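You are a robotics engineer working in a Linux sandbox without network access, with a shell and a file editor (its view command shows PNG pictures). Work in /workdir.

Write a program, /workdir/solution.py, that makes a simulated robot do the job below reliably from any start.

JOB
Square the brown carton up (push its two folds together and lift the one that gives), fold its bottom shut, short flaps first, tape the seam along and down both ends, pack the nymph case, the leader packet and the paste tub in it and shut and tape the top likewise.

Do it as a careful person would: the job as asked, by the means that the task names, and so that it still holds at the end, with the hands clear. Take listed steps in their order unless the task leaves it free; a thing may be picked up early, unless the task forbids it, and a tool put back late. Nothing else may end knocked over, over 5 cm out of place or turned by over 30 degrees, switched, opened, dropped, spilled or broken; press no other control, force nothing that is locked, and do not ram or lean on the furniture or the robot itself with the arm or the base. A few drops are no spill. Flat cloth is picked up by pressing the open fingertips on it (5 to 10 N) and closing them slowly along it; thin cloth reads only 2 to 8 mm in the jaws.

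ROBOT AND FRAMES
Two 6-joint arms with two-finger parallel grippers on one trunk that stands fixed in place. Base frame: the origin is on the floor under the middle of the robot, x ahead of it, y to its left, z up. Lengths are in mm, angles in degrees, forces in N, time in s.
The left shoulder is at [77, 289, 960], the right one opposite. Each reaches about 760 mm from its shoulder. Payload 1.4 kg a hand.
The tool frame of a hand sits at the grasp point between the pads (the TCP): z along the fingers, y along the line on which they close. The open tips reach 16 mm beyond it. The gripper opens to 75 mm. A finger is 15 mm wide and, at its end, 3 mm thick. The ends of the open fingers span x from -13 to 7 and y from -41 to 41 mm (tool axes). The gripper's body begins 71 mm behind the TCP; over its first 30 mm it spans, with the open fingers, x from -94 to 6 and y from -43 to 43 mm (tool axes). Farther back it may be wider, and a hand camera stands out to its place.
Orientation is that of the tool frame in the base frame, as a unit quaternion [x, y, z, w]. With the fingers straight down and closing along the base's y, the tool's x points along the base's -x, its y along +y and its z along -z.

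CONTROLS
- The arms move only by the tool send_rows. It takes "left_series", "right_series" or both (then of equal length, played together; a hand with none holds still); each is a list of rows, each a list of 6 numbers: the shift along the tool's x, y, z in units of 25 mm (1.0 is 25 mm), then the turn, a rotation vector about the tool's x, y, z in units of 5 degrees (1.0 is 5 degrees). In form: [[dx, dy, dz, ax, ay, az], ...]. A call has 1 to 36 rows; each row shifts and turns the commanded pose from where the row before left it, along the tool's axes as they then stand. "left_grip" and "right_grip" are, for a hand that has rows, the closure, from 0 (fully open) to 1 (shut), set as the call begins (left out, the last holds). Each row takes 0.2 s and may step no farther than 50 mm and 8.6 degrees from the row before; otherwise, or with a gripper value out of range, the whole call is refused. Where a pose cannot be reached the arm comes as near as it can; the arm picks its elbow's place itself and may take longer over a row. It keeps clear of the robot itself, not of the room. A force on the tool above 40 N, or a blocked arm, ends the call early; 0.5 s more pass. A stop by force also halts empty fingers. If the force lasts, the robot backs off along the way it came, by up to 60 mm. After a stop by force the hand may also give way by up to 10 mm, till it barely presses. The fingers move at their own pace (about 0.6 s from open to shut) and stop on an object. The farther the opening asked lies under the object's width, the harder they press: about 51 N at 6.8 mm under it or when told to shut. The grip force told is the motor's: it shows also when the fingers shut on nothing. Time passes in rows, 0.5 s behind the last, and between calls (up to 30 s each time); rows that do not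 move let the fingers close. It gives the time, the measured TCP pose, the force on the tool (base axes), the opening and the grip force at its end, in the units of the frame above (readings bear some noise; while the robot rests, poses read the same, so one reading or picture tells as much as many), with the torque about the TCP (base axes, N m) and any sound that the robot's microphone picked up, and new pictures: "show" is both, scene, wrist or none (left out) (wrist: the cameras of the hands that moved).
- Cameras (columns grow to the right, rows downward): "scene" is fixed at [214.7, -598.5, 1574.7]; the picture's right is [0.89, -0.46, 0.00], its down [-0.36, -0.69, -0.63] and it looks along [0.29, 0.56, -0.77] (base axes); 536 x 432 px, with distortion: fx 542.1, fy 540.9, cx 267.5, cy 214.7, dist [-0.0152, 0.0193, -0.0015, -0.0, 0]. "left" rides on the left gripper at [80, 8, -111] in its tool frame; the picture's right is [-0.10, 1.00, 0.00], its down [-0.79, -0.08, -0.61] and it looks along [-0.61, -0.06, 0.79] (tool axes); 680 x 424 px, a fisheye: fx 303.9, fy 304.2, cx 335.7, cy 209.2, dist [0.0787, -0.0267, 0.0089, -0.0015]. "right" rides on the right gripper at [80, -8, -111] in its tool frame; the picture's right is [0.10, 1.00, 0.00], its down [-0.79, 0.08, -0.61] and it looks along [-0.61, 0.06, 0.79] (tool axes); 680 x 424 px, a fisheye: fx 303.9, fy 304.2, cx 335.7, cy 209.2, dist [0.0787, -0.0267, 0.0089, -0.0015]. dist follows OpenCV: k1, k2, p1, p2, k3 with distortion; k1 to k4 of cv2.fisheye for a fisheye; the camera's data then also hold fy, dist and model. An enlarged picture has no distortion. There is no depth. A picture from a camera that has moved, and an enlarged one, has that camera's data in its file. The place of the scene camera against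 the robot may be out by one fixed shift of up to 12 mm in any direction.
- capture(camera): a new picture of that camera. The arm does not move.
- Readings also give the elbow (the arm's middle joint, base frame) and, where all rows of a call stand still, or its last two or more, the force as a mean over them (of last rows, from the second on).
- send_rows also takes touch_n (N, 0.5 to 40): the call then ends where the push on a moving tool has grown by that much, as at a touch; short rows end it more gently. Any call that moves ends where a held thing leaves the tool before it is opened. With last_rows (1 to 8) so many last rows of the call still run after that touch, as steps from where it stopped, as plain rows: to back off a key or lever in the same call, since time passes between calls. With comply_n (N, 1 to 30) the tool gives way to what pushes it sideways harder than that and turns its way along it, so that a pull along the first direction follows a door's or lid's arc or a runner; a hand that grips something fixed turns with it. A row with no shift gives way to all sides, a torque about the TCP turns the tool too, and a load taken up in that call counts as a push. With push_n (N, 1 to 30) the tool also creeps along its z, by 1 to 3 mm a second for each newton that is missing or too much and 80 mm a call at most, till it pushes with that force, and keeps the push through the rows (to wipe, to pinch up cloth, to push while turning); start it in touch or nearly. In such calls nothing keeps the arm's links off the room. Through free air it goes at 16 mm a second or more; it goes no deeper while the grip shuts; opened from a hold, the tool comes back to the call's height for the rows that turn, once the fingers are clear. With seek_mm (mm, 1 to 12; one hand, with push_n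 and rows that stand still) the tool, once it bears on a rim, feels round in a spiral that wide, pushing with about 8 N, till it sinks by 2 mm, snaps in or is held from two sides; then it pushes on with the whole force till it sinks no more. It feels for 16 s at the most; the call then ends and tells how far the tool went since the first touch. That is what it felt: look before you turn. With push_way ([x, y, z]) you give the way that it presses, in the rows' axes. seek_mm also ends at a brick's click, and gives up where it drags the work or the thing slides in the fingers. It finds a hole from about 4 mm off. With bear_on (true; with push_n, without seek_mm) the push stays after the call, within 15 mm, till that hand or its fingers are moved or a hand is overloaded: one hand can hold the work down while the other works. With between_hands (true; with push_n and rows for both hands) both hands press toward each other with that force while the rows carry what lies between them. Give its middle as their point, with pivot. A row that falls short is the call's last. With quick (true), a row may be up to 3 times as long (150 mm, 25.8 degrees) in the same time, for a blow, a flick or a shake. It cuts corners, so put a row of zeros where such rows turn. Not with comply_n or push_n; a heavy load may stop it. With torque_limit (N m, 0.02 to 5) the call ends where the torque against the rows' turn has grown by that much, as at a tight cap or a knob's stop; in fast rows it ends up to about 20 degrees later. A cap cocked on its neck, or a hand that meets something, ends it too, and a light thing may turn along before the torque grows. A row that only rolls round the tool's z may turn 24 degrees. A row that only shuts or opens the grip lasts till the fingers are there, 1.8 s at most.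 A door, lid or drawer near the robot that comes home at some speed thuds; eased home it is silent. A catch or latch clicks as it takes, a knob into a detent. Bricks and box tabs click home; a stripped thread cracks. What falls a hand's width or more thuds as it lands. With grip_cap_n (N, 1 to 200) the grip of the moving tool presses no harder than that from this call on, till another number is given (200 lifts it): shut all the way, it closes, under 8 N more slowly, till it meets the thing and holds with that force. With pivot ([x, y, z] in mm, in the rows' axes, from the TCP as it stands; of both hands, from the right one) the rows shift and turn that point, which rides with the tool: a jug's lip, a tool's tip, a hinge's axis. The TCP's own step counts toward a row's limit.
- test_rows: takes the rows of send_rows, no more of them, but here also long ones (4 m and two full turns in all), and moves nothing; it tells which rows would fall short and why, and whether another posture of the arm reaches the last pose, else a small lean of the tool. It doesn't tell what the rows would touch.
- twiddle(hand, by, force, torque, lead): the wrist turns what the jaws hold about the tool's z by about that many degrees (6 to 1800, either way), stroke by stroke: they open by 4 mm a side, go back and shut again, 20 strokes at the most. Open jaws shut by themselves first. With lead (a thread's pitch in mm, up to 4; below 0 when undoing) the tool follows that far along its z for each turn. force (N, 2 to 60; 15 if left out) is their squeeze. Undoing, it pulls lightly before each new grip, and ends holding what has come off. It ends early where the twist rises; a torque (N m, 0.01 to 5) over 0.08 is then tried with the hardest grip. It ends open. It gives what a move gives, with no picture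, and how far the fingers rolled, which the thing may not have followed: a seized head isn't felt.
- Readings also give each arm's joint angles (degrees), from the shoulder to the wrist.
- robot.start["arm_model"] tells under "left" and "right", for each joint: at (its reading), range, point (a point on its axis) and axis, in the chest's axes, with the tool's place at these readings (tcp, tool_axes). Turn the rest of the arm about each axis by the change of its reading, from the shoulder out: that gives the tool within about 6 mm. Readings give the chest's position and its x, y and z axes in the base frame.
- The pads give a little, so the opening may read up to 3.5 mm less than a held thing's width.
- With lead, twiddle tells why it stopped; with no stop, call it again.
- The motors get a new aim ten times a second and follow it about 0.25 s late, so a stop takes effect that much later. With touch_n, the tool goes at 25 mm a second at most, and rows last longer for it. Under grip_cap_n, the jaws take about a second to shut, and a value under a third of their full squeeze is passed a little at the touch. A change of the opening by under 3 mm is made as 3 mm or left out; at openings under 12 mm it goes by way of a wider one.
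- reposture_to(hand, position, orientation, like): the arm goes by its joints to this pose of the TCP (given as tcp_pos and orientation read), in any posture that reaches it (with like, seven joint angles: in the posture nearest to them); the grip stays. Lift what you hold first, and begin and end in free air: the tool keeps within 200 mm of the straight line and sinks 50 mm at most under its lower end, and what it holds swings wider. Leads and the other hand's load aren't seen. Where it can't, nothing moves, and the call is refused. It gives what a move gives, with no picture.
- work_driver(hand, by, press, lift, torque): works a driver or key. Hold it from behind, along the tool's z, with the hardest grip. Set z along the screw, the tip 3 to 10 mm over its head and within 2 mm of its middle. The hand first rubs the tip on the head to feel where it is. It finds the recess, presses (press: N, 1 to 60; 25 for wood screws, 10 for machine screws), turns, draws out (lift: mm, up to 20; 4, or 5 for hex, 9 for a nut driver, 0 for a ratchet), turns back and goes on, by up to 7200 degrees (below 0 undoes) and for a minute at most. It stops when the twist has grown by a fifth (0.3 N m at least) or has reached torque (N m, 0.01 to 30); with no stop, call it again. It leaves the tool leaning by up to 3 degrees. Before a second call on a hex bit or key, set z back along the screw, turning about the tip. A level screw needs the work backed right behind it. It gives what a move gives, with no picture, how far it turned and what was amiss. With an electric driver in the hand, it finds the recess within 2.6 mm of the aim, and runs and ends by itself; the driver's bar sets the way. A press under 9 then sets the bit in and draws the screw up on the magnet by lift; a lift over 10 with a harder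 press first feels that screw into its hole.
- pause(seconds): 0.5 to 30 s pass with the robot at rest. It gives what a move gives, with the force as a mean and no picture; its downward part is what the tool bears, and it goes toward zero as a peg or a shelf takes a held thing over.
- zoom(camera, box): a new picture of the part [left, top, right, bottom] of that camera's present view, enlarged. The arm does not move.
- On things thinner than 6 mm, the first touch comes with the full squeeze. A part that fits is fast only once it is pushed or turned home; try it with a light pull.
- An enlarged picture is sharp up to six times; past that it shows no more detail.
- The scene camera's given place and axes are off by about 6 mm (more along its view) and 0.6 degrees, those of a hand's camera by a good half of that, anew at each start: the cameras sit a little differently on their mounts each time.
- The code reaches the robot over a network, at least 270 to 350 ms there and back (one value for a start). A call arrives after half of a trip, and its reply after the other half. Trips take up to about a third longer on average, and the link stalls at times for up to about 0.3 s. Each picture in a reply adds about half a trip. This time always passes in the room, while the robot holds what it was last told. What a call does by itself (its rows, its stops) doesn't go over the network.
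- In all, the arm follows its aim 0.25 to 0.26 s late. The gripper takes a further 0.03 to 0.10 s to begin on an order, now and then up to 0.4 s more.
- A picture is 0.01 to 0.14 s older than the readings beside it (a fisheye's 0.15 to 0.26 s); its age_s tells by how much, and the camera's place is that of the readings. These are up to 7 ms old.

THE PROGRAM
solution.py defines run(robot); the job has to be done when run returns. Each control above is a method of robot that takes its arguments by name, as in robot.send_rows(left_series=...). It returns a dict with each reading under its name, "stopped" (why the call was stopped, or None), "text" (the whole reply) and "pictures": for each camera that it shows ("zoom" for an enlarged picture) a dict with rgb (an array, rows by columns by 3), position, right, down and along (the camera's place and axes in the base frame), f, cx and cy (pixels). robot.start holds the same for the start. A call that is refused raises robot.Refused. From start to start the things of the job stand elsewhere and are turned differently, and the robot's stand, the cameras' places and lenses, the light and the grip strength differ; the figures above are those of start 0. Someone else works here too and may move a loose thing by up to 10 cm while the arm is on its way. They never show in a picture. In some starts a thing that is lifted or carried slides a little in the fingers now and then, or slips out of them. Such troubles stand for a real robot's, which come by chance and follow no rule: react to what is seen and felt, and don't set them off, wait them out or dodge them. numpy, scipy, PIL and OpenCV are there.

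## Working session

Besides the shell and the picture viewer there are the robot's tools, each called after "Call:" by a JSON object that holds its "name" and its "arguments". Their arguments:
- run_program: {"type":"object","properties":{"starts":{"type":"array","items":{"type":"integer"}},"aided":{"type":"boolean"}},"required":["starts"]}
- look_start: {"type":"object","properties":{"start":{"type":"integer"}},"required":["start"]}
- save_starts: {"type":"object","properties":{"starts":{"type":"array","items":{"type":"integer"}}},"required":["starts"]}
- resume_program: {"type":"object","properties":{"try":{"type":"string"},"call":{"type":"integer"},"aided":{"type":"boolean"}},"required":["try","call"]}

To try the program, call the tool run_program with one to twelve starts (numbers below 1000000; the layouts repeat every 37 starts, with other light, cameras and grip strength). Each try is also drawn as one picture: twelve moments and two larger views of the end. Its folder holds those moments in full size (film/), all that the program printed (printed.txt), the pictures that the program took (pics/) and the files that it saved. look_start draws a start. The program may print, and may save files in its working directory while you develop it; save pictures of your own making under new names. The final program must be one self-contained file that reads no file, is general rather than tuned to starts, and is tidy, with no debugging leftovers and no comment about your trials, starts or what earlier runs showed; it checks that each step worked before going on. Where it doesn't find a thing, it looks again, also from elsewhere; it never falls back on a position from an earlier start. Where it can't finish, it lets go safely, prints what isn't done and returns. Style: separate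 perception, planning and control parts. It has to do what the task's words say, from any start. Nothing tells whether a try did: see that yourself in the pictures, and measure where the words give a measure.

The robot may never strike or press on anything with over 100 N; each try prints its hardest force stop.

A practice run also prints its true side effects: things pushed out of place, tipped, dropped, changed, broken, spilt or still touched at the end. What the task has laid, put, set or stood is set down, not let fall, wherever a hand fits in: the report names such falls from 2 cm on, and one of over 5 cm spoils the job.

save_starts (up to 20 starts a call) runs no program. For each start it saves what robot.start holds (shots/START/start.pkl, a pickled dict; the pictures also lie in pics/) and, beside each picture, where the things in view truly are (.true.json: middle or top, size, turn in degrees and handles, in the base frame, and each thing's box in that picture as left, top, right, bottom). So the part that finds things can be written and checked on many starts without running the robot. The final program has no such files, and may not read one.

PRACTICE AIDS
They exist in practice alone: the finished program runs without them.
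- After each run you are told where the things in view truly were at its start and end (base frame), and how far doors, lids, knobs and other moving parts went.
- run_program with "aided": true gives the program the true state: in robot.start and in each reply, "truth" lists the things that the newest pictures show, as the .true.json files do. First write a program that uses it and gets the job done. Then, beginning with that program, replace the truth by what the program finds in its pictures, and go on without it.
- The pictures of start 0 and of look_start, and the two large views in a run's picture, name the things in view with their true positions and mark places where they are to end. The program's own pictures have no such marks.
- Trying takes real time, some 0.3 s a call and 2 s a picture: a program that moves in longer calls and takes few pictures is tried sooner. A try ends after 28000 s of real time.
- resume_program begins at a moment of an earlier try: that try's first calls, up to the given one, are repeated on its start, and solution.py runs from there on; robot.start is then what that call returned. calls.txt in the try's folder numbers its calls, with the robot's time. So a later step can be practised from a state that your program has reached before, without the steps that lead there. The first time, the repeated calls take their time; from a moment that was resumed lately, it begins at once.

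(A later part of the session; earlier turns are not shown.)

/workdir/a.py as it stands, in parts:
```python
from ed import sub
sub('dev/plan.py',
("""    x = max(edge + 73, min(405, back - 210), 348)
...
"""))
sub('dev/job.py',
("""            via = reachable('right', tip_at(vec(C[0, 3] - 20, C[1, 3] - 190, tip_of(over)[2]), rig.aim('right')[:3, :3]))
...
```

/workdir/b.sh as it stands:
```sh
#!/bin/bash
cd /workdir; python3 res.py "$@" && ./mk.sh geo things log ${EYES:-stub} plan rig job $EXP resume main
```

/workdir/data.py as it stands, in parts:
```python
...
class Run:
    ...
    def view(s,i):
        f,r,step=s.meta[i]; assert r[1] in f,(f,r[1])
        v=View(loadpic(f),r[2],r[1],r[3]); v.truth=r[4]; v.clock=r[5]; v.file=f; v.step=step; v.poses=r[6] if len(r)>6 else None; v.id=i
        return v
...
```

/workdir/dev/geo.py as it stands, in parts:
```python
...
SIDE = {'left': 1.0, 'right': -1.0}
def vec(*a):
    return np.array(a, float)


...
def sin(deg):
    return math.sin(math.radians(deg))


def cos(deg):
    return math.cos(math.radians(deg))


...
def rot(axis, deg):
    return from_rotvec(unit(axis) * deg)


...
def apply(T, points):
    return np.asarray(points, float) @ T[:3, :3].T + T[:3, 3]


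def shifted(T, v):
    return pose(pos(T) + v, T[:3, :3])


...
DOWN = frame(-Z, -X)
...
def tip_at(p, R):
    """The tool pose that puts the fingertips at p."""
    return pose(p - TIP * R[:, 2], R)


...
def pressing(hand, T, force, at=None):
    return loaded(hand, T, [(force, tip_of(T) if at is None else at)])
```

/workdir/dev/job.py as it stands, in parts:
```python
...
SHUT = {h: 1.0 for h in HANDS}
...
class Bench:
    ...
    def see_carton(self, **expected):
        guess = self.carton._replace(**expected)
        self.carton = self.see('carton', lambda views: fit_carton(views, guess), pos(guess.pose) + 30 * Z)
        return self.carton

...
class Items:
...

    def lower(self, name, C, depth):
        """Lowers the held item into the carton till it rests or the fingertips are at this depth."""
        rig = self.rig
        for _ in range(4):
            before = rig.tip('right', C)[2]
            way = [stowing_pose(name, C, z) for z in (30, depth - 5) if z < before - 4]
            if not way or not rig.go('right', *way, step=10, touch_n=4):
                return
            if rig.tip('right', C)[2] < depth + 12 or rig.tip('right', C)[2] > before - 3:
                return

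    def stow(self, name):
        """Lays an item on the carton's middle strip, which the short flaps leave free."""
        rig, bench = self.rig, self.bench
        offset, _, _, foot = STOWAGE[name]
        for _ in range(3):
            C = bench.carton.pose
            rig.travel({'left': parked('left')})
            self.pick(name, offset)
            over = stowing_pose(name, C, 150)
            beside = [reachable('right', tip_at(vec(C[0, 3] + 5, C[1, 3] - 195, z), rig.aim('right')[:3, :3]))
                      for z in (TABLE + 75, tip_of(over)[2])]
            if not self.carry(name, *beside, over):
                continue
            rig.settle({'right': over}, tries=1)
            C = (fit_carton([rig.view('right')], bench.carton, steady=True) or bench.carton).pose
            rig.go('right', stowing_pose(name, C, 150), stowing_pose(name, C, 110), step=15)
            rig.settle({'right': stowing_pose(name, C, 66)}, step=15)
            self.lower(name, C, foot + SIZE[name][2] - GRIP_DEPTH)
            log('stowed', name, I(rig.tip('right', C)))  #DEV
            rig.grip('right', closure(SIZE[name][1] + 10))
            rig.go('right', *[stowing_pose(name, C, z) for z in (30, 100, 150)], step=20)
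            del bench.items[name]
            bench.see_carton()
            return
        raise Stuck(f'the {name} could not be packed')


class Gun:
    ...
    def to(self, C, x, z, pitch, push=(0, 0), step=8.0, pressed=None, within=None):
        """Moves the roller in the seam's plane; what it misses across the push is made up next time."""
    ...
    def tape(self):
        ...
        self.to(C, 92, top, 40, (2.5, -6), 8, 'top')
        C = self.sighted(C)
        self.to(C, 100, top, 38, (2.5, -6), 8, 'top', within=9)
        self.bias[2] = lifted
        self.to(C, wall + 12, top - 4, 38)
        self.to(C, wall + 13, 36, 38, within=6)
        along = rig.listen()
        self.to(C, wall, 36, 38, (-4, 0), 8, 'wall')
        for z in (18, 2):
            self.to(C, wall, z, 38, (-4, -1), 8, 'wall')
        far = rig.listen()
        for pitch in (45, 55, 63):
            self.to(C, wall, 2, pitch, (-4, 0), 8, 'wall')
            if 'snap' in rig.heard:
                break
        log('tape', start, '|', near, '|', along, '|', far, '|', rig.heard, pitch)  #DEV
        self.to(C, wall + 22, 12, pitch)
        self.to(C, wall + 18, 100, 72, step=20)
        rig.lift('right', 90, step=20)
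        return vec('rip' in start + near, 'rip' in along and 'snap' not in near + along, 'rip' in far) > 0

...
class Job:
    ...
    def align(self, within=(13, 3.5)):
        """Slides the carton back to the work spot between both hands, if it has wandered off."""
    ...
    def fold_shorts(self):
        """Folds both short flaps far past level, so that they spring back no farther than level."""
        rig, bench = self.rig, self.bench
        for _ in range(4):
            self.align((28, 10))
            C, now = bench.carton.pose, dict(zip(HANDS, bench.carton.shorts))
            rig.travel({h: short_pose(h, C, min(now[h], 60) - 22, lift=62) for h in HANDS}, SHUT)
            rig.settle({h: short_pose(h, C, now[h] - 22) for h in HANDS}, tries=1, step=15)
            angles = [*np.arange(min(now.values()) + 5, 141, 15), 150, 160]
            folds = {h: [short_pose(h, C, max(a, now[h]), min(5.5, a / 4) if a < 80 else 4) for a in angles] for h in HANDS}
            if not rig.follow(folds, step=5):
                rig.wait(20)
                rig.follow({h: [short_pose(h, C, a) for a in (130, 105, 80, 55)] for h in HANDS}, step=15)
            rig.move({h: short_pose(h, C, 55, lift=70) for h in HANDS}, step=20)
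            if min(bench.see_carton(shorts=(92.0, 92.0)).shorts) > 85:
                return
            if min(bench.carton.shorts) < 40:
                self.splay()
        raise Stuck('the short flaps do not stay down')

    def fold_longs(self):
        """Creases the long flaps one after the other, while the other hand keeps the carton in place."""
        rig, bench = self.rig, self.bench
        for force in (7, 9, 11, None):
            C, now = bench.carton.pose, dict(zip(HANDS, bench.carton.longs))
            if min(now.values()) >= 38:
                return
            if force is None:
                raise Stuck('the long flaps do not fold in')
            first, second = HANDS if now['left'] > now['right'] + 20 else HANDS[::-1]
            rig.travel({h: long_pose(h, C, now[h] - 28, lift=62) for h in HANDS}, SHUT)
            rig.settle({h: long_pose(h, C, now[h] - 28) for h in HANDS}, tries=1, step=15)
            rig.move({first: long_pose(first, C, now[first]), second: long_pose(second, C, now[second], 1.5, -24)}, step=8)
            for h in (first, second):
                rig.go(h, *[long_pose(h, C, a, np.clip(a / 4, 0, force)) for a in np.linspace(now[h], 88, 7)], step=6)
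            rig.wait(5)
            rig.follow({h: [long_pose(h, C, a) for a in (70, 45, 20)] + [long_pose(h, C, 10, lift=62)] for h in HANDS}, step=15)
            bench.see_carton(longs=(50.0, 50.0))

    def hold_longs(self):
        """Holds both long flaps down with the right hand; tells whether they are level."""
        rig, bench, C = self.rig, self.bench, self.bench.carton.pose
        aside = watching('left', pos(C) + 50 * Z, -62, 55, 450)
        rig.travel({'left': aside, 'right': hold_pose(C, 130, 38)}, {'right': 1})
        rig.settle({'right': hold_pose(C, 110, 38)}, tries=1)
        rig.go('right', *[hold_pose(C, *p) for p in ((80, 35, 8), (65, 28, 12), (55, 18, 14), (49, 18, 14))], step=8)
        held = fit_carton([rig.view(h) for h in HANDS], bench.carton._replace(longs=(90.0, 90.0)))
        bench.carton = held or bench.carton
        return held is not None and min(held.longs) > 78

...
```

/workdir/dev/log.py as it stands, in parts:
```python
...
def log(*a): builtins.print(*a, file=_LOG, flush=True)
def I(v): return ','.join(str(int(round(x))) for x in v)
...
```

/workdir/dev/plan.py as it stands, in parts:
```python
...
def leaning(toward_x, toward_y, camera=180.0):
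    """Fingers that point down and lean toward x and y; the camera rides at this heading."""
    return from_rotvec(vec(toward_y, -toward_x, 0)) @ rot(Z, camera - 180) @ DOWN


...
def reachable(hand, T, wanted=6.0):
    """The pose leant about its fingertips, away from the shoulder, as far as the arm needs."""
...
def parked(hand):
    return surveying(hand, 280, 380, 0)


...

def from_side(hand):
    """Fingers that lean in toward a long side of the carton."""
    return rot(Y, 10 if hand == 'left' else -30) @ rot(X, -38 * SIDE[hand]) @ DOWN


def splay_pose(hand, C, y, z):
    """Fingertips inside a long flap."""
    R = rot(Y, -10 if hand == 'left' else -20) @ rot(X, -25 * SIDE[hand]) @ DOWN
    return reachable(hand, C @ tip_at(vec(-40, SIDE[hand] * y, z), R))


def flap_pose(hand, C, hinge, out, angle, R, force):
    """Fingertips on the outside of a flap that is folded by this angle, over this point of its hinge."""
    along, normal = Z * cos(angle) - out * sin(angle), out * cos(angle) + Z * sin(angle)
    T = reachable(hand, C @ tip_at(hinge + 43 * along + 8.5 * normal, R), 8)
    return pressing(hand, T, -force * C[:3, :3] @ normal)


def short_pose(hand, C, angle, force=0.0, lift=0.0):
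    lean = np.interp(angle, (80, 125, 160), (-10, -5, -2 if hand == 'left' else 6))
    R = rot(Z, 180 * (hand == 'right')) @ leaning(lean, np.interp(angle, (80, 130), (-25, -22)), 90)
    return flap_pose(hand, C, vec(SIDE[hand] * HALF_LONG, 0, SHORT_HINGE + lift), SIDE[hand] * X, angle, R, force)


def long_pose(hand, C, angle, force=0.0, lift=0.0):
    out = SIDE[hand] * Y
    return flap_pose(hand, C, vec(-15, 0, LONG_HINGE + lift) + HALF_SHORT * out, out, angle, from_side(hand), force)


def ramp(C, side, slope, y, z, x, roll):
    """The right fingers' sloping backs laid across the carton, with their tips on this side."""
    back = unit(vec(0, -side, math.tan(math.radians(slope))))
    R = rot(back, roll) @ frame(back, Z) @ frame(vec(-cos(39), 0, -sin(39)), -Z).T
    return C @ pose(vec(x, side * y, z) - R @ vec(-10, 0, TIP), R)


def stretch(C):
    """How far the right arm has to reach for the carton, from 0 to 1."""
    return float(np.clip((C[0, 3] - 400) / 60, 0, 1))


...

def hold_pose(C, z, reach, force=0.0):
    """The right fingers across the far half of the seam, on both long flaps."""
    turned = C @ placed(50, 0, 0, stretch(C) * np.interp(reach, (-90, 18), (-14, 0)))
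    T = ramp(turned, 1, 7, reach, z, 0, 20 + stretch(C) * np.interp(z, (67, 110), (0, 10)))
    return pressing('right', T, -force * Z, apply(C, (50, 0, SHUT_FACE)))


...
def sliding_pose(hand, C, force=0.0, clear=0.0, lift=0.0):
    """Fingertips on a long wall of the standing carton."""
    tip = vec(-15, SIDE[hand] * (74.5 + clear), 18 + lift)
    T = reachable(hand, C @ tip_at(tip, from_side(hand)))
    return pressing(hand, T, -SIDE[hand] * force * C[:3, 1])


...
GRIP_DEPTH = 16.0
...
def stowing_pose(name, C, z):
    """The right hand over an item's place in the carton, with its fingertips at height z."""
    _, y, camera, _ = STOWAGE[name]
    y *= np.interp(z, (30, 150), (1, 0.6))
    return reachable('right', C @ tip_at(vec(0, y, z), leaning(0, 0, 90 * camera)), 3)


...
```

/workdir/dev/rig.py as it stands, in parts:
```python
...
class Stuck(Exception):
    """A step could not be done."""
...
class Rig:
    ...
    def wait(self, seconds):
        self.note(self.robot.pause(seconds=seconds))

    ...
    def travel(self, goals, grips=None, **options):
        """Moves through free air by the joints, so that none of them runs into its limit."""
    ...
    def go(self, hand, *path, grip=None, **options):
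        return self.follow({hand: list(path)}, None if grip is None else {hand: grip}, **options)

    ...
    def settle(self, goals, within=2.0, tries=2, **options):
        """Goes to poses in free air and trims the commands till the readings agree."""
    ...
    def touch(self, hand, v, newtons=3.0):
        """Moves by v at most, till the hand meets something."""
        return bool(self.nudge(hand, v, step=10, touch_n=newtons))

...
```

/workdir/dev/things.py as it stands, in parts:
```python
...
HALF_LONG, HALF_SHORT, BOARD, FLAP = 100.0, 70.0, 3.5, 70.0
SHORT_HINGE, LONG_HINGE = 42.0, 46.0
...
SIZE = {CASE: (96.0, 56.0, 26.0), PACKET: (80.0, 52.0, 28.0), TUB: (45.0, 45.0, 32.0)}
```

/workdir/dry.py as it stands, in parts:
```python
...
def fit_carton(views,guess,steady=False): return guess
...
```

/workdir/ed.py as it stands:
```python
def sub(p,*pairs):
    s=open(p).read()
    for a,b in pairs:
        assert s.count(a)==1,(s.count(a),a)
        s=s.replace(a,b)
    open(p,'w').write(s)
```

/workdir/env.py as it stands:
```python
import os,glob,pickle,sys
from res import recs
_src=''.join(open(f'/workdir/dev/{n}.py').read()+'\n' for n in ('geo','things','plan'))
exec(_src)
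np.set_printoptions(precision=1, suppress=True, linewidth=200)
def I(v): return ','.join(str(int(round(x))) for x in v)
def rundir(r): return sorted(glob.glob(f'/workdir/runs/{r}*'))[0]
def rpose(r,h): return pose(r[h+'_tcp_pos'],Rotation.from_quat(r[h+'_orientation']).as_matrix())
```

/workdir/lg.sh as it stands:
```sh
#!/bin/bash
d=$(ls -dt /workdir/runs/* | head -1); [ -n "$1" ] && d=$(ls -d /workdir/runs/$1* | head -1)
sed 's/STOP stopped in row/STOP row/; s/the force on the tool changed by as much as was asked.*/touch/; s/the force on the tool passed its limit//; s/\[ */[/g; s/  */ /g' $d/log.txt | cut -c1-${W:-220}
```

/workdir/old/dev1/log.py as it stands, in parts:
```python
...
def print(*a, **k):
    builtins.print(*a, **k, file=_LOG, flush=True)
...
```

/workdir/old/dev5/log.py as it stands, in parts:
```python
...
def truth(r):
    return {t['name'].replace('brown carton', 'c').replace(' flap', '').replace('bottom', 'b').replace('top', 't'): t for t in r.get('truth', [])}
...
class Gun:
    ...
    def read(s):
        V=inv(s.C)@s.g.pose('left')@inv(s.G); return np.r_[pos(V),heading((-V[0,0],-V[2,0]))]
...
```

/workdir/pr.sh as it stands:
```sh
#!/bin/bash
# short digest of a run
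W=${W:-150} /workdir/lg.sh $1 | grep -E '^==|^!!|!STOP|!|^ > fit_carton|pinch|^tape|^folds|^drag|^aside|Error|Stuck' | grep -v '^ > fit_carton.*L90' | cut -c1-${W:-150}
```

```bash
cd /workdir; W=170 ./lg.sh 080 | grep -E 'fold_longs|fit_carton|fold_shorts' | cut -c1-140 | sed -n 3,32p; python3 - <<'E'
from data import *
R=Run('080')
ids=[c[1] for c in R.calls if c[0]=='fit_carton']
im=[np.hstack([R.view(i).rgb[:,:,::-1] for i in v]) for v in ids[2:5] if len(v)==2]
cv2.imwrite('view/a.png',np.vstack(im[:2]))
E
```

```text
#384 fold_shorts l 444,121,997 d9,-8,-11 r1,-1,0 F-1,0,0 w0 m28 r 311,-26,1010 d3,-2,2 r1,0,-1 F-2,-1,-1 w0 m18 
#386 fold_shorts l 440,121,934 d5,-8,-12 r1,0,0 F4,0,0 w0 m42 r 308,-29,947 d-1,-5,1 r0,0,0 F1,1,0 w0 m28 
#387 fold_shorts l 443,127,945 d8,-3,-1 r-1,-1,1 F1,0,0 w0 m40 r 310,-23,944 d1,1,-1 r0,0,0 F-2,-1,0 w0 m29 
#394 fold_shorts l 421,112,869 d-8,-9,4 r-2,2,1 F-4,0,3 w0 m59 r 321,-6,866 d11,17,1 r5,-3,1 F0,1,2 w0 m19 
#418 fold_shorts l 421,106,932 d5,-3,-2 r0,-1,1 F0,0,-2 w0 m45 r 330,3,932 d4,8,-2 r1,-1,1 F2,2,0 w0 m29 
#419 fold_shorts l 429,104,1005 d13,-5,1 r-1,-2,1 F-3,1,-1 w0 m29 r 332,6,1005 d6,11,1 r2,-2,1 F-2,-2,-2 w0 m18 
 > fit_carton 371,51,846 yaw46 sh3 S90,95 L-1,-4
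#428 fold_longs l 291,122,1005 d7,4,5 r1,-1,-1 F1,0,1 w0 m41 r 435,-31,995 d1,10,-1 r0,-1,0 F-5,-1,-2 w0 m21 
#430 fold_longs l 287,123,945 d2,5,7 r0,0,0 F0,0,1 w0 m30 r 435,-32,938 d0,9,3 r1,0,0 F0,1,1 w0 m30 
#431 fold_longs l 286,119,939 d2,1,1 r0,0,0 F0,0,2 w0 m28 r 436,-38,933 d1,2,-2 r1,0,0 F2,2,1 w0 m29 
#433 fold_longs r 422,-26,941 d0,1,-5 r1,0,1 F4,1,-1 w0 m31 l 300,100,927 d-2,-3,0 r-1,0,-1 F0,1,0 w0 m29 
#438 fold_longs r 403,-7,896 d19,-8,-4 r-1,-5,0 F6,-7,4 w0 m46 
#443 fold_longs l 297,76,901 d-29,-4,4 r-3,6,-3 F-10,15,23 w0 m36 
#452 fold_longs l 310,97,1006 d5,-1,-4 r0,0,1 F-1,1,-2 w0 m38 r 423,-18,1002 d9,2,-6 r-1,-3,0 F-3,-2,-1 w0 m19 
 > fit_carton 337,56,846 yaw14 sh-0 S90,94 L1,1
#461 fold_longs l 307,158,1001 d7,1,0 r0,-1,-1 F1,0,1 w0 m29 r 343,-56,995 d1,-3,-4 r-1,-1,0 F0,1,1 w0 m57 
#463 fold_longs l 304,155,939 d4,-2,0 r0,0,0 F-1,0,1 w0 m43 r 343,-56,933 d1,-3,-4 r-1,0,0 F-1,0,1 w0 m50 
#464 fold_longs l 304,156,938 d4,-1,0 r0,-1,0 F2,0,-1 w0 m43 r 344,-54,935 d2,-1,-2 r0,0,0 F0,1,0 w0 m50 
#466 fold_longs r 337,-34,946 d0,0,0 r1,0,1 F-1,-1,-1 w0 m52 l 304,136,927 d-1,0,1 r0,0,0 F0,0,1 w0 m49 
#470 fold_longs r 320,-15,888 d6,-12,-3 r-2,-2,-1 F2,-7,4 w0 m50 
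#475 fold_longs l 300,100,906 d-16,-1,7 r-2,3,0 F-2,7,12 w0 m50 
#485 fold_longs l 313,131,1008 d7,-1,-3 r0,-1,1 F0,-2,-1 w0 m30 r 340,-24,1008 d4,3,0 r1,-1,0 F0,1,-1 w0 m60 
 > fit_carton 335,77,846 yaw13 sh-2 S90,94 L52,1
#494 fold_longs l 309,143,1009 d2,2,-1 r0,-1,-1 F0,0,1 w0 m28 r 339,-34,999 d0,-1,0 r0,-1,1 F0,1,1 w0 m59 
#495 fold_longs l 306,142,948 d0,0,0 r0,0,0 F0,0,1 w0 m43 r 340,-35,937 d2,-2,0 r0,0,0 F0,0,1 w0 m50 
#496 fold_longs r 339,-34,935 d1,-1,-2 r0,0,0 F2,1,0 w0 m50 
#498 fold_longs l 309,121,940 d-2,-2,2 r-1,0,0 F-1,1,1 w0 m48 r 330,-11,924 d-3,0,0 r1,0,1 F0,0,2 w0 m49 
#501 fold_longs l 316,114,906 d2,-10,9 r-5,-1,0 F1,0,8 w0 m49 
#506 fold_longs r 312,2,882 d4,-10,-3 r-1,-2,-1 F2,-6,2 w0 m51 
#515 fold_longs l 311,149,1007 d7,-2,-3 r0,0,1 F0,0,-1 w0 m26 r 334,-3,1007 d2,5,-1 r1,-1,-1 F0,0,-2 w0 m63 
```

View /workdir/view/a.png

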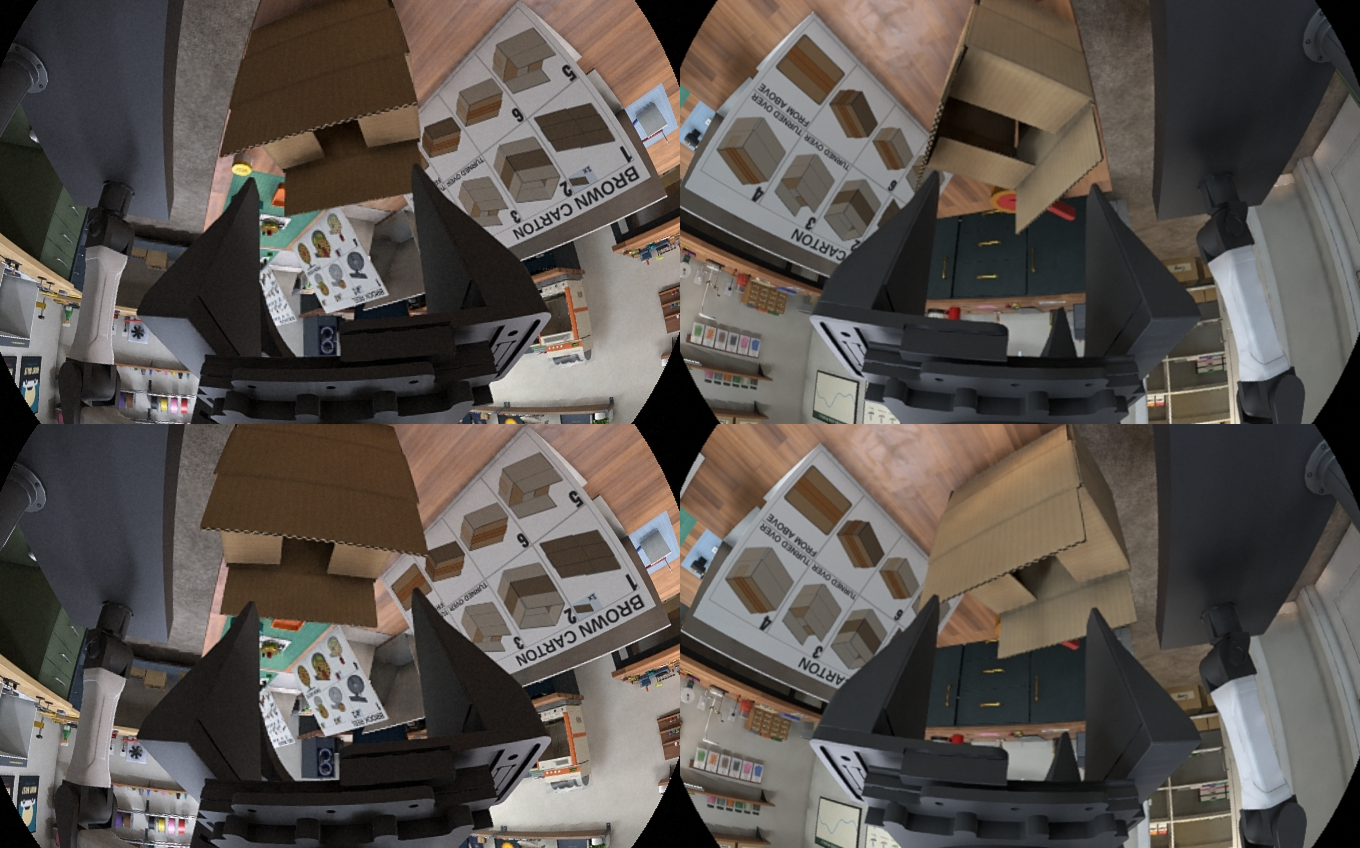

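```bash
cd /workdir; cat > e1.py <<'E'
from ed import sub
s=open('dev/plan.py').read()
a=s.index('def flap_pose'); b=s.index('def ramp')
s=s[:a]+'''def short_pose(hand, C, angle, force=0.0, lift=0.0):
    """Fingertips on the outside of a short flap that is folded by this angle."""
    lean = np.interp(angle, (80, 125, 160), (-10, -5, -4 if hand == 'left' else 4))
    R = rot(Z, 180 * (hand == 'right')) @ leaning(lean, np.interp(angle, (80, 130), (-25, -22)), 90)
    out = SIDE[hand] * X
    along, normal = Z * cos(angle) - out * sin(angle), out * cos(angle) + Z * sin(angle)
    tip = out * HALF_LONG + Z * (SHORT_HINGE + lift) + 43 * along + 8.5 * normal
    T = reachable(hand, C @ tip_at(tip, R), 8)
    return pressing(hand, T, -force * C[:3, :3] @ normal)


'''+s[b:]
s=s.replace('def hold_pose','''def long_pose(C, side, angle, force=0.0, lift=0.0, inward=0.0):
    """The right fingers' backs on the free edge of a long flap; the one on side -1 goes first."""
    y = HALF_SHORT - FLAP * sin(angle) + BOARD * cos(angle)
    z = LONG_HINGE + FLAP * cos(angle) + BOARD * sin(angle)
    if side < 0:
        x, level, least, roll = 0, (50, 88), np.interp(angle, (30, 75), (60, 85)), np.interp(angle, (30, 70), (-35, -22))
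    else:
        x, level, least, roll = 30, (20, 50), 38, 35 + 8 * stretch(C)
    slope = float(np.interp(angle, (-25, 0, *level), (48, 30, 28, 2 + 2 * side)))
    reach = max(least, y + 24)
    T = ramp(C, side, slope, reach - inward, z + lift - (reach - y) * math.tan(math.radians(slope)), x, roll)
    slant = float(np.interp(angle, (25, 55), (18, 0)))
    push = -force * C[:3, :3] @ vec(0, side * sin(slant), cos(slant))
    return pressing('right', T, push, apply(C, (x, side * y, z)))


def hold_pose''')
a=s.index('def from_side'); b=s.index('def splay_pose'); s=s[:a]+s[b:]
s=s.replace("C @ tip_at(tip, from_side(hand)))","C @ tip_at(tip, rot(Y, 10 if hand == 'left' else -30) @ rot(X, -38 * SIDE[hand]) @ DOWN))")
open('dev/plan.py','w').write(s)
s=open('dev/job.py').read()
a=s.index('    def fold_longs'); b=s.index('    def hold_longs')
s=s[:a]+'''    def fold_long(self, side, now):
        """Creases a long flap from above; the left hand keeps the carton from sliding away from the first."""
        rig, C = self.rig, self.bench.carton.pose
        backed_up, now = side < 0 and now < 15, min(now, 0)
        over = long_pose(C, side, now, lift=60 if side > 0 else 35, inward=-12)
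        rig.travel({'left': sliding_pose('left', C, 0, 90, 110) if backed_up else parked('left'), 'right': over}, SHUT)
        if backed_up:
            rig.go('left', sliding_pose('left', C, 0, 70, 20))
            rig.settle({'left': sliding_pose('left', C, 0, 18)}, tries=1, step=20)
            rig.go('left', sliding_pose('left', C, 0, 1), step=8)
        rig.settle({'right': long_pose(C, side, now, lift=22, inward=-12)}, tries=1)
        start = ((now + 2, 2), (now / 2 + 5, 4), (12, 6), (20, 8), (30, 8))
        rest = ((45, 8), (60, 8), (75, 8), (90, 8)) if side < 0 else ((45, 8), (60, 11), (72, 12), (82, 12))
        for presses in (start, rest):
            if rig.go('right', *[long_pose(C, side, a, f, inward=5 * (0 < a < (99 if side < 0 else 40))) for a, f in presses], step=8):
                break
            if backed_up and presses is start:
                rig.go('left', sliding_pose('left', C, 0, 110), reachable('left', sliding_pose('left', C, 0, 190, 90)))
        rig.wait(5)
        rig.go('right', reachable('right', long_pose(C, side, 90, lift=85)), step=15)

    def fold_longs(self):
        bench = self.bench
        for _ in range(5):
            left, right = bench.carton.longs
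            if min(left, right) >= 38:
                return
            self.align((28, 10))
            self.fold_long(*((-1, right) if right < 38 else (1, left)))
            bench.see_carton(longs=(left if right < 38 else 50.0, 50.0))
        raise Stuck('the long flaps do not fold in')

'''+s[b:]
open('dev/job.py','w').write(s)
sub('dev/job.py',("""        self.align((28, 10))
        laid""","""        laid"""),
("min(5.5, a / 4) if a < 80 else 4) for a in angles]","np.interp(a, (0, 22, 75, 85, 140, 160), (0, 5.5, 5.5, 4, 4, 6))) for a in angles]"))
E
python3 e1.py;  python3 dry.py 0 3 17 10 2>&1 | tr ' ' '\n' | grep -E 'fold_long|^[0-9]+$' | tr '\n' ' '
```

```text
0 3 4fold_long:631/ik-l-1 4fold_longs:643/ik-l-0 7fold_long:621/trunk-l-6 7fold_long:631/trunk-l-35 7fold_longs:643/trunk-l-13 17 7fold_long:631/trunk-l-18 7fold_longs:643/trunk-l-10 10 7fold_long:631/trunk-l-18 7fold_longs:643/trunk-l-10 
```

```bash
cd /workdir; cat > e1.py <<'E'
from ed import sub
sub('dev/job.py',("""        rig.travel({'left': sliding_pose('left', C, 0, 90, 110) if backed_up else parked('left'), 'right': over}, SHUT)
        if backed_up:
            rig.go('left', sliding_pose('left', C, 0, 70, 20))
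            rig.settle({'left': sliding_pose('left', C, 0, 18)}, tries=1, step=20)
""","""        beside = sliding_pose('left', C, 0, 18)
        aside = [reachable('left', shifted(beside, v)) for v in (vec(15, 80, 25), vec(30, 170, 130))]
        rig.travel({'left': aside[1] if backed_up else parked('left'), 'right': over}, SHUT)
        if backed_up:
            rig.go('left', aside[0])
            rig.settle({'left': beside}, tries=1, step=20)
"""),
("rig.go('left', sliding_pose('left', C, 0, 110), reachable('left', sliding_pose('left', C, 0, 190, 90)))","rig.go('left', beside, *aside)"))
E
python3 e1.py;  python3 dry.py 0 3 17 10 2>&1 | tr ' ' '\n' | grep -E 'fold_long|^[0-9]+$' | tr '\n' ' '; ./b.sh 079_start0 4 9
```

```text
0 3 17 10 079_start0 ['137', '301.8', 's', 'pause']
```

Call:
{"name": "resume_program", "arguments": {"try": "079_start0", "call": 137, "aided": true}}

```text
start 0: the program ran to its end; ended at 1170 s after 413 calls; force stops 0; side effects: none; picture: runs/081_start0/film.png
truly, at the start (base frame, mm): nymph case middle [622.0, -329.0, 743.0], turned -147.0 degrees; brown carton inside top [495.0, 80.0, 803.0], turned -90.0 degrees; leader packet middle [481.0, -345.0, 744.0], turned 33.0 degrees; paste tub middle [418.0, -247.0, 746.0], turned 153.0 degrees; brown carton left bottom flap middle [458.0, 110.0, 738.0], turned to 0.0 degrees (shut 90.0, open 0.0); brown carton front bottom flap middle [454.0, 80.0, 732.0], turned to 0.0 degrees (shut 90.0, open 0.0); brown carton back bottom flap middle [454.0, -60.0, 741.0], turned to 0.0 degrees (shut 90.0, open 0.0); brown carton left wall middle [535.0, 110.0, 738.0], turned to 2.0 degrees (shut 90.0, open 0.0); brown carton right bottom flap middle [458.0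, -90.0, 734.0], turned to -0.0 degrees (shut 90.0, open 0.0); brown carton back wall middle [535.0, -60.0, 741.0], turned to 178.0 degrees (shut 90.0, open 0.0); brown carton left top flap middle [612.0, 110.0, 738.0], turned to 0.0 degrees (shut 90.0, open 0.0); brown carton right wall middle [535.0, -90.0, 734.0], turned to 2.0 degrees (shut 90.0, open 0.0); brown carton front top flap middle [616.0, 80.0, 732.0], turned to 0.0 degrees (shut 90.0, open 0.0); red tape gun middle [554.0, 315.0, 759.0], turned 0.0 degrees; brown carton back top flap middle [616.0, -60.0, 741.0], turned to 0.0 degrees (shut 90.0, open 0.0); scrap tray middle [560.0, -455.0, 741.0], turned -87.0 degrees
truly, at the end (base frame, mm): brown carton middle [418.0, 76.0, 777.0], turned 27.0 degrees; brown carton left top flap middle [391.0, -17.0, 810.0], turned to 104.6 degrees (shut 90.0, open 0.0); brown carton back top flap middle [468.0, -19.0, 822.0], turned to 90.9 degrees (shut 90.0, open 0.0); red tape gun middle [554.0, 310.0, 759.0], turned -2.0 degrees; brown carton left wall middle [360.0, -33.0, 777.0], turned to 89.0 degrees (shut 90.0, open 0.0); brown carton front top flap middle [434.0, 45.0, 822.0], turned to 91.0 degrees (shut 90.0, open 0.0); brown carton back wall middle [485.0, -51.0, 777.0], turned to 91.0 degrees (shut 90.0, open 0.0); brown carton right top flap middle [511.0, 43.0, 813.0], turned to 100.2 degrees (shut 90.0, open 0.0); brown carton front bottom flap middle [434.0, 45.0, 732.0], turned to 90.0 degrees (shut 90.0, open 0.0); brown carton right wall middle [542.0, 59.0, 777.0], turned to 89.0 degrees (shut 90.0, open 0.0)
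truly, parts that move: brown carton left bottom flap turns from 90 (shut) to 0 (open) degrees: 0 at the start, 0 to 162.6 on the way, 95.6 at the end; brown carton front bottom flap turns from 90 (shut) to 0 (open) degrees: 0 at the start, -3.6 to 91 on the way, 90 at the end; brown carton back bottom flap turns from 90 (shut) to 0 (open) degrees: 0 at the start, -20.9 to 90.8 on the way, 90 at the end; brown carton left wall turns from 90 (shut) to 0 (open) degrees: 2 at the start, 2 to 135 on the way, 89 at the end; brown carton right bottom flap turns from 90 (shut) to 0 (open) degrees: -0 at the start, -0 to 161.1 on the way, 94.9 at the end; brown carton back wall turns from 90 (shut) to 0 (open) degrees: 178 at the start, 45 to 178 on the way, 91 at the end; brown carton left top flap turns from 90 (shut) to 0 (open) degrees: 0 at the start, 0 to 172 on the way, 104.6 at the end; brown carton right wall turns from 90 (shut) to 0 (open) degrees: 2 at the start, 2 to 135 on the way, 89 at the end
```

```bash
cd /workdir; ./pr.sh 081 | cut -c1-130; W=170 ./lg.sh 081 | grep -E '^tape|find_roller|stowed' | tr '\n' ';' | sed 's/> find_roller//g'
```

```text
== 4 shut and tape the bottom
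 > fit_carton 460,16,846 yaw37 sh2 S42,0 L-2,-5
 > fit_carton 477,26,846 yaw37 sh4 S42,39 L-1,-5
 > fit_carton 452,18,846 yaw28 sh6 S41,39 L-1,-5
 > fit_carton 456,22,846 yaw24 sh3 S105,106 L-1,-5
 > fit_carton 464,6,846 yaw25 sh2 S99,98 L-1,51
 > fit_carton 468,3,846 yaw25 sh2 S99,98 L47,51
 > fit_carton 451,19,846 yaw27 sh1 S99,98 L47,51
 > fit_carton 455,14,846 yaw27 sh1 S99,98 L91,85
 > fit_carton 455,14,846 yaw27 sh1 S99,98 L91,86
 > fit_carton 458,13,846 yaw28 sh1 S102,98 L91,91
 > fit_carton 458,13,846 yaw28 sh1 S102,98 L91,91
 > fit_carton 458,13,846 yaw28 sh1 S102,98 L91,91
 > fit_carton 458,12,846 yaw28 sh1 S102,98 L91,91
 > fit_carton 457,15,846 yaw28 sh1 S101,98 L91,91
 > fit_carton 457,15,846 yaw28 sh1 S100,98 L91,91
 > fit_carton 456,16,846 yaw28 sh1 S100,98 L91,91
 > fit_carton 456,17,846 yaw28 sh1 S100,98 L91,91
 > fit_carton 456,18,846 yaw28 sh1 S100,99 L91,91
tape riprip | rip | ripripripripriprip, ripriprip | riprip | snap 55
 > fit_carton 448,24,846 yaw31 sh1 S99,99 L91,91
== 5 turn the carton over
 > fit_carton 549,28,834 yaw93 sh-1 S0,1 L1,4
#679 turn_over l 406,105,882 d1,-4,-10 r1,1,0 F0,1,1 w68 m-0 !left hand ourow 4 (row 4: joint 4 at its end (1 is at the shoulder);
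pinch 2.7
 > fit_carton 450,36,777 yaw27 sh-1 S0,1 L1,4
== 6 pack the items
 > fit_carton 450,36,777 yaw27 sh-1 S0,1 L-1,-2
 > fit_carton 450,36,777 yaw27 sh-1 S0,1 L-1,-2
 > fit_carton 450,36,777 yaw27 sh-1 S0,1 L-1,-2
 > fit_carton 450,36,777 yaw27 sh-1 S0,1 L-1,-2
 > fit_carton 451,35,777 yaw27 sh-1 S0,1 L-1,-2
 > fit_carton 451,35,777 yaw27 sh-1 S0,1 L-1,-2
 > fit_carton 451,35,777 yaw27 sh-1 S0,1 L-1,-2
 > fit_carton 450,19,777 yaw28 sh-1 S0,1 L-1,-2
== 7 shut and tape the top
 > fit_carton 453,20,777 yaw28 sh-1 S98,105 L-1,-2
 > fit_carton 466,4,777 yaw30 sh-1 S98,105 L-2,51
 > fit_carton 468,5,777 yaw30 sh-1 S98,105 L46,51
 > fit_carton 449,18,777 yaw26 sh-1 S98,105 L46,51
 > fit_carton 451,13,777 yaw27 sh-1 S98,105 L91,86
 > fit_carton 451,12,777 yaw27 sh-1 S99,105 L91,86
 > fit_carton 451,13,777 yaw27 sh-1 S99,105 L91,91
 > fit_carton 451,12,777 yaw27 sh-1 S99,105 L91,91
 > fit_carton 451,12,777 yaw27 sh-1 S99,105 L91,91
 > fit_carton 451,12,777 yaw27 sh-1 S99,105 L91,91
 > fit_carton 451,12,777 yaw27 sh-1 S99,105 L91,91
 > fit_carton 451,12,777 yaw27 sh-1 S99,105 L91,91
 > fit_carton 451,12,777 yaw27 sh-1 S99,105 L91,91
 > fit_carton 451,12,777 yaw27 sh-1 S100,105 L91,91
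 > fit_carton 451,13,777 yaw27 sh-1 S100,105 L91,91
tape riprip | rip | ripripripripriprip, ripripriprip | riprip | snap, rip 45
 > fit_carton 451,13,777 yaw27 sh-1 S100,105 L91,91
== 8 put the tape gun back
== done
  -119,14,56;  -92,13,58;  -64,5,58;  -36,2,59;  -18,-1,59;  9,-8,59;  33,-8,59;  52,-6,59;  66,-2,59;  79,-2,60;tape riprip | rip | ripripripripriprip, ripriprip | riprip | snap 55;stowed nymph case 1,38,64;stowed leader packet 3,-38,57;stowed paste tub 0,40,62;  -123,21,57;  -88,7,59;  -65,4,59;  -38,0,59;  -17,-4,59;  6,-5,58;  35,-7,59;  44,-8,58;  57,-4,59;  77,0,59;tape riprip | rip | ripripripripriprip, ripripriprip | riprip | snap, rip 45;
```

```bash
cd /workdir; cat > e1.py <<'E'
from ed import sub
s=open('dev/job.py').read()
a=s.index('    def lower('); b=s.index('    def stow(')
s=s[:a]+'''    def lower(self, name, C, depth):
        """Lowers the held item into the carton, where it should rest with the fingertips at this depth."""
        rig = self.rig
        if not rig.go('right', *[stowing_pose(name, C, z) for z in (30, depth + 10)], step=10, touch_n=14):
            rig.touch('right', -16 * Z, 5)
        return rig.tip('right', C)[2] < 38

'''+s[b:]
open('dev/job.py','w').write(s)
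sub('dev/job.py',("if 'snap' in rig.heard:","if rig.heard.endswith('snap'):"),
("for z in (18, 2):","for z in (20, 6):"),("self.to(C, wall, 2, pitch,","self.to(C, wall, 6, pitch,"),
("""            rig.settle({'right': over}, tries=1)
            C = (fit_carton([rig.view('right')], bench.carton, steady=True) or bench.carton).pose
            rig.go('right', stowing_pose(name, C, 150), stowing_pose(name, C, 110), step=15)
            rig.settle({'right': stowing_pose(name, C, 66)}, step=15)
            self.lower(name, C, foot + SIZE[name][2] - GRIP_DEPTH)
""","""            if not any(self.lower(name, foot + SIZE[name][2] - GRIP_DEPTH) for _ in range(3)):
                raise Stuck(f'the {name} does not go into the carton')
"""),
('''    def lower(self, name, C, depth):
        """Lowers the held item into the carton, where it should rest with the fingertips at this depth."""
        rig = self.rig
        if not rig.go('right', *[stowing_pose(name, C, z) for z in (30, depth + 10)], step=10, touch_n=14):
            rig.touch('right', -16 * Z, 5)
        return rig.tip('right', C)[2] < 38
''','''    def lower(self, name, depth):
        """Lowers the held item into the carton, where it should rest with the fingertips at this depth."""
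        rig, bench = self.rig, self.bench
        rig.settle({'right': stowing_pose(name, bench.carton.pose, 150)}, tries=1, step=15)
        bench.carton = fit_carton([rig.view('right')], bench.carton, steady=True) or bench.carton
        C = bench.carton.pose
        if rig.go('right', *[stowing_pose(name, C, z) for z in (150, 110, 66)], step=15, touch_n=14):
            return False
        rig.settle({'right': stowing_pose(name, C, 66)})
        if not rig.go('right', *[stowing_pose(name, C, z) for z in (30, depth + 10)], step=10, touch_n=14):
            rig.touch('right', -16 * Z, 5)
        return rig.tip('right', C)[2] < depth + 30
'''),
("""            log('stowed', name, I(rig.tip('right', C)))  #DEV
""","""            C = bench.carton.pose
            log('stowed', name, I(rig.tip('right', C)))  #DEV
"""))
E
python3 e1.py; python3 - <<'E'
from data import *
R=Run('081')
used=set(i for c in R.calls for i in c[1])
ids=[i for i in range(len(R.meta)) if i not in used and R.meta[i][1][1]=='left']
print(ids,[R.meta[i][2] for i in ids])
last=[c[1] for c in R.calls if c[0]=='fit_carton'][-1]
ims=[R.view(i).rgb[:,:,::-1] for i in ids[-2:]+last]
cv2.imwrite('view/a.png',np.vstack([np.hstack(ims[:2]),np.hstack(ims[2:])]))
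E
```

```text
[30, 78] [4, 7]
```

View /workdir/view/a.png

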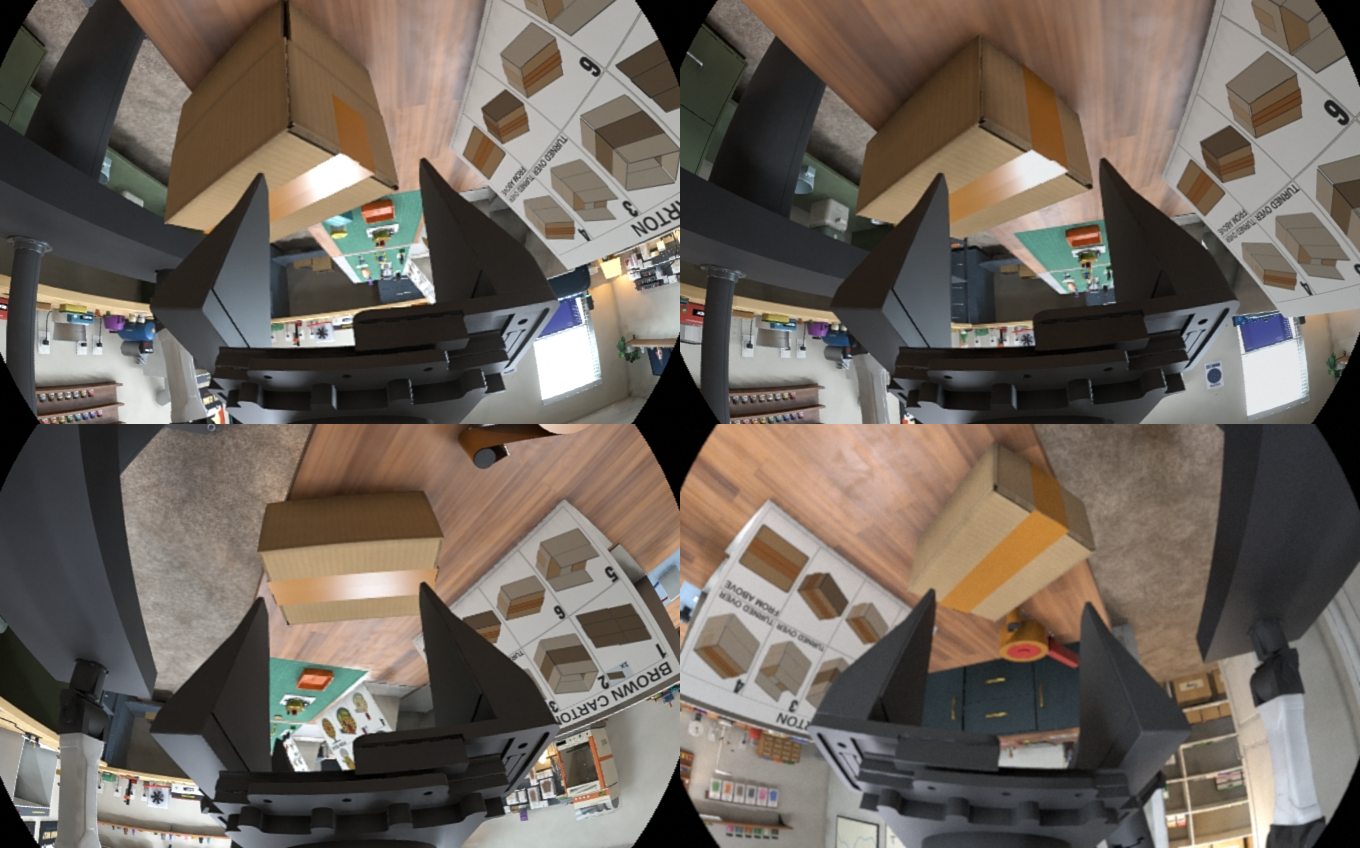

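```bash
cd /workdir; python3 - <<'E'
from data import *
R=Run('079_start3')
cs=[c for c in R.calls if c[0]=='fit_carton' and c[-1] in (6,7)]
for c in cs: print(c[1],c[2][1],c[-1],end='; ')
st=[c[1][0] for c in cs if c[2][1]]
hl=[c[1] for c in cs if not c[2][1] and c[2][0][3][0]==90][0]
ids=[st[0],st[2]]+hl+[st[k] for k in (3,4,6,7,9,10,11,12)]
ims=[cv2.resize(R.view(i).rgb[:,:,::-1],None,fx=.72,fy=.72,interpolation=cv2.INTER_AREA) for i in ids]
cv2.imwrite('view/a.png',np.vstack([np.hstack(ims[k:k+3]) for k in range(0,12,3)]))
print(R.view(ids[0]).truth['brown carton'])
E
```

```text
[68, 69] False 6; [72] True 6; [73, 74] False 6; [77] True 6; [78, 79] False 6; [82] True 6; [83, 84] False 6; [85, 86] False 6; [87, 88] False 7; [89, 90] False 7; [91, 92] False 7; [94, 95] False 7; [97] True 7; [98] True 7; [99] True 7; [100] True 7; [101] True 7; [102] True 7; [103] True 7; [104] True 7; [105] True 7; [106] True 7; [107, 108] False 7; {'name': 'brown carton', 'centre': [302.0, 164.0, 777.0], 'size': [200.0, 91.0, 4.0], 'yaw': 40.0, 'tilt': 90, 'foot_top_z': [732.0, 823.0]}
```

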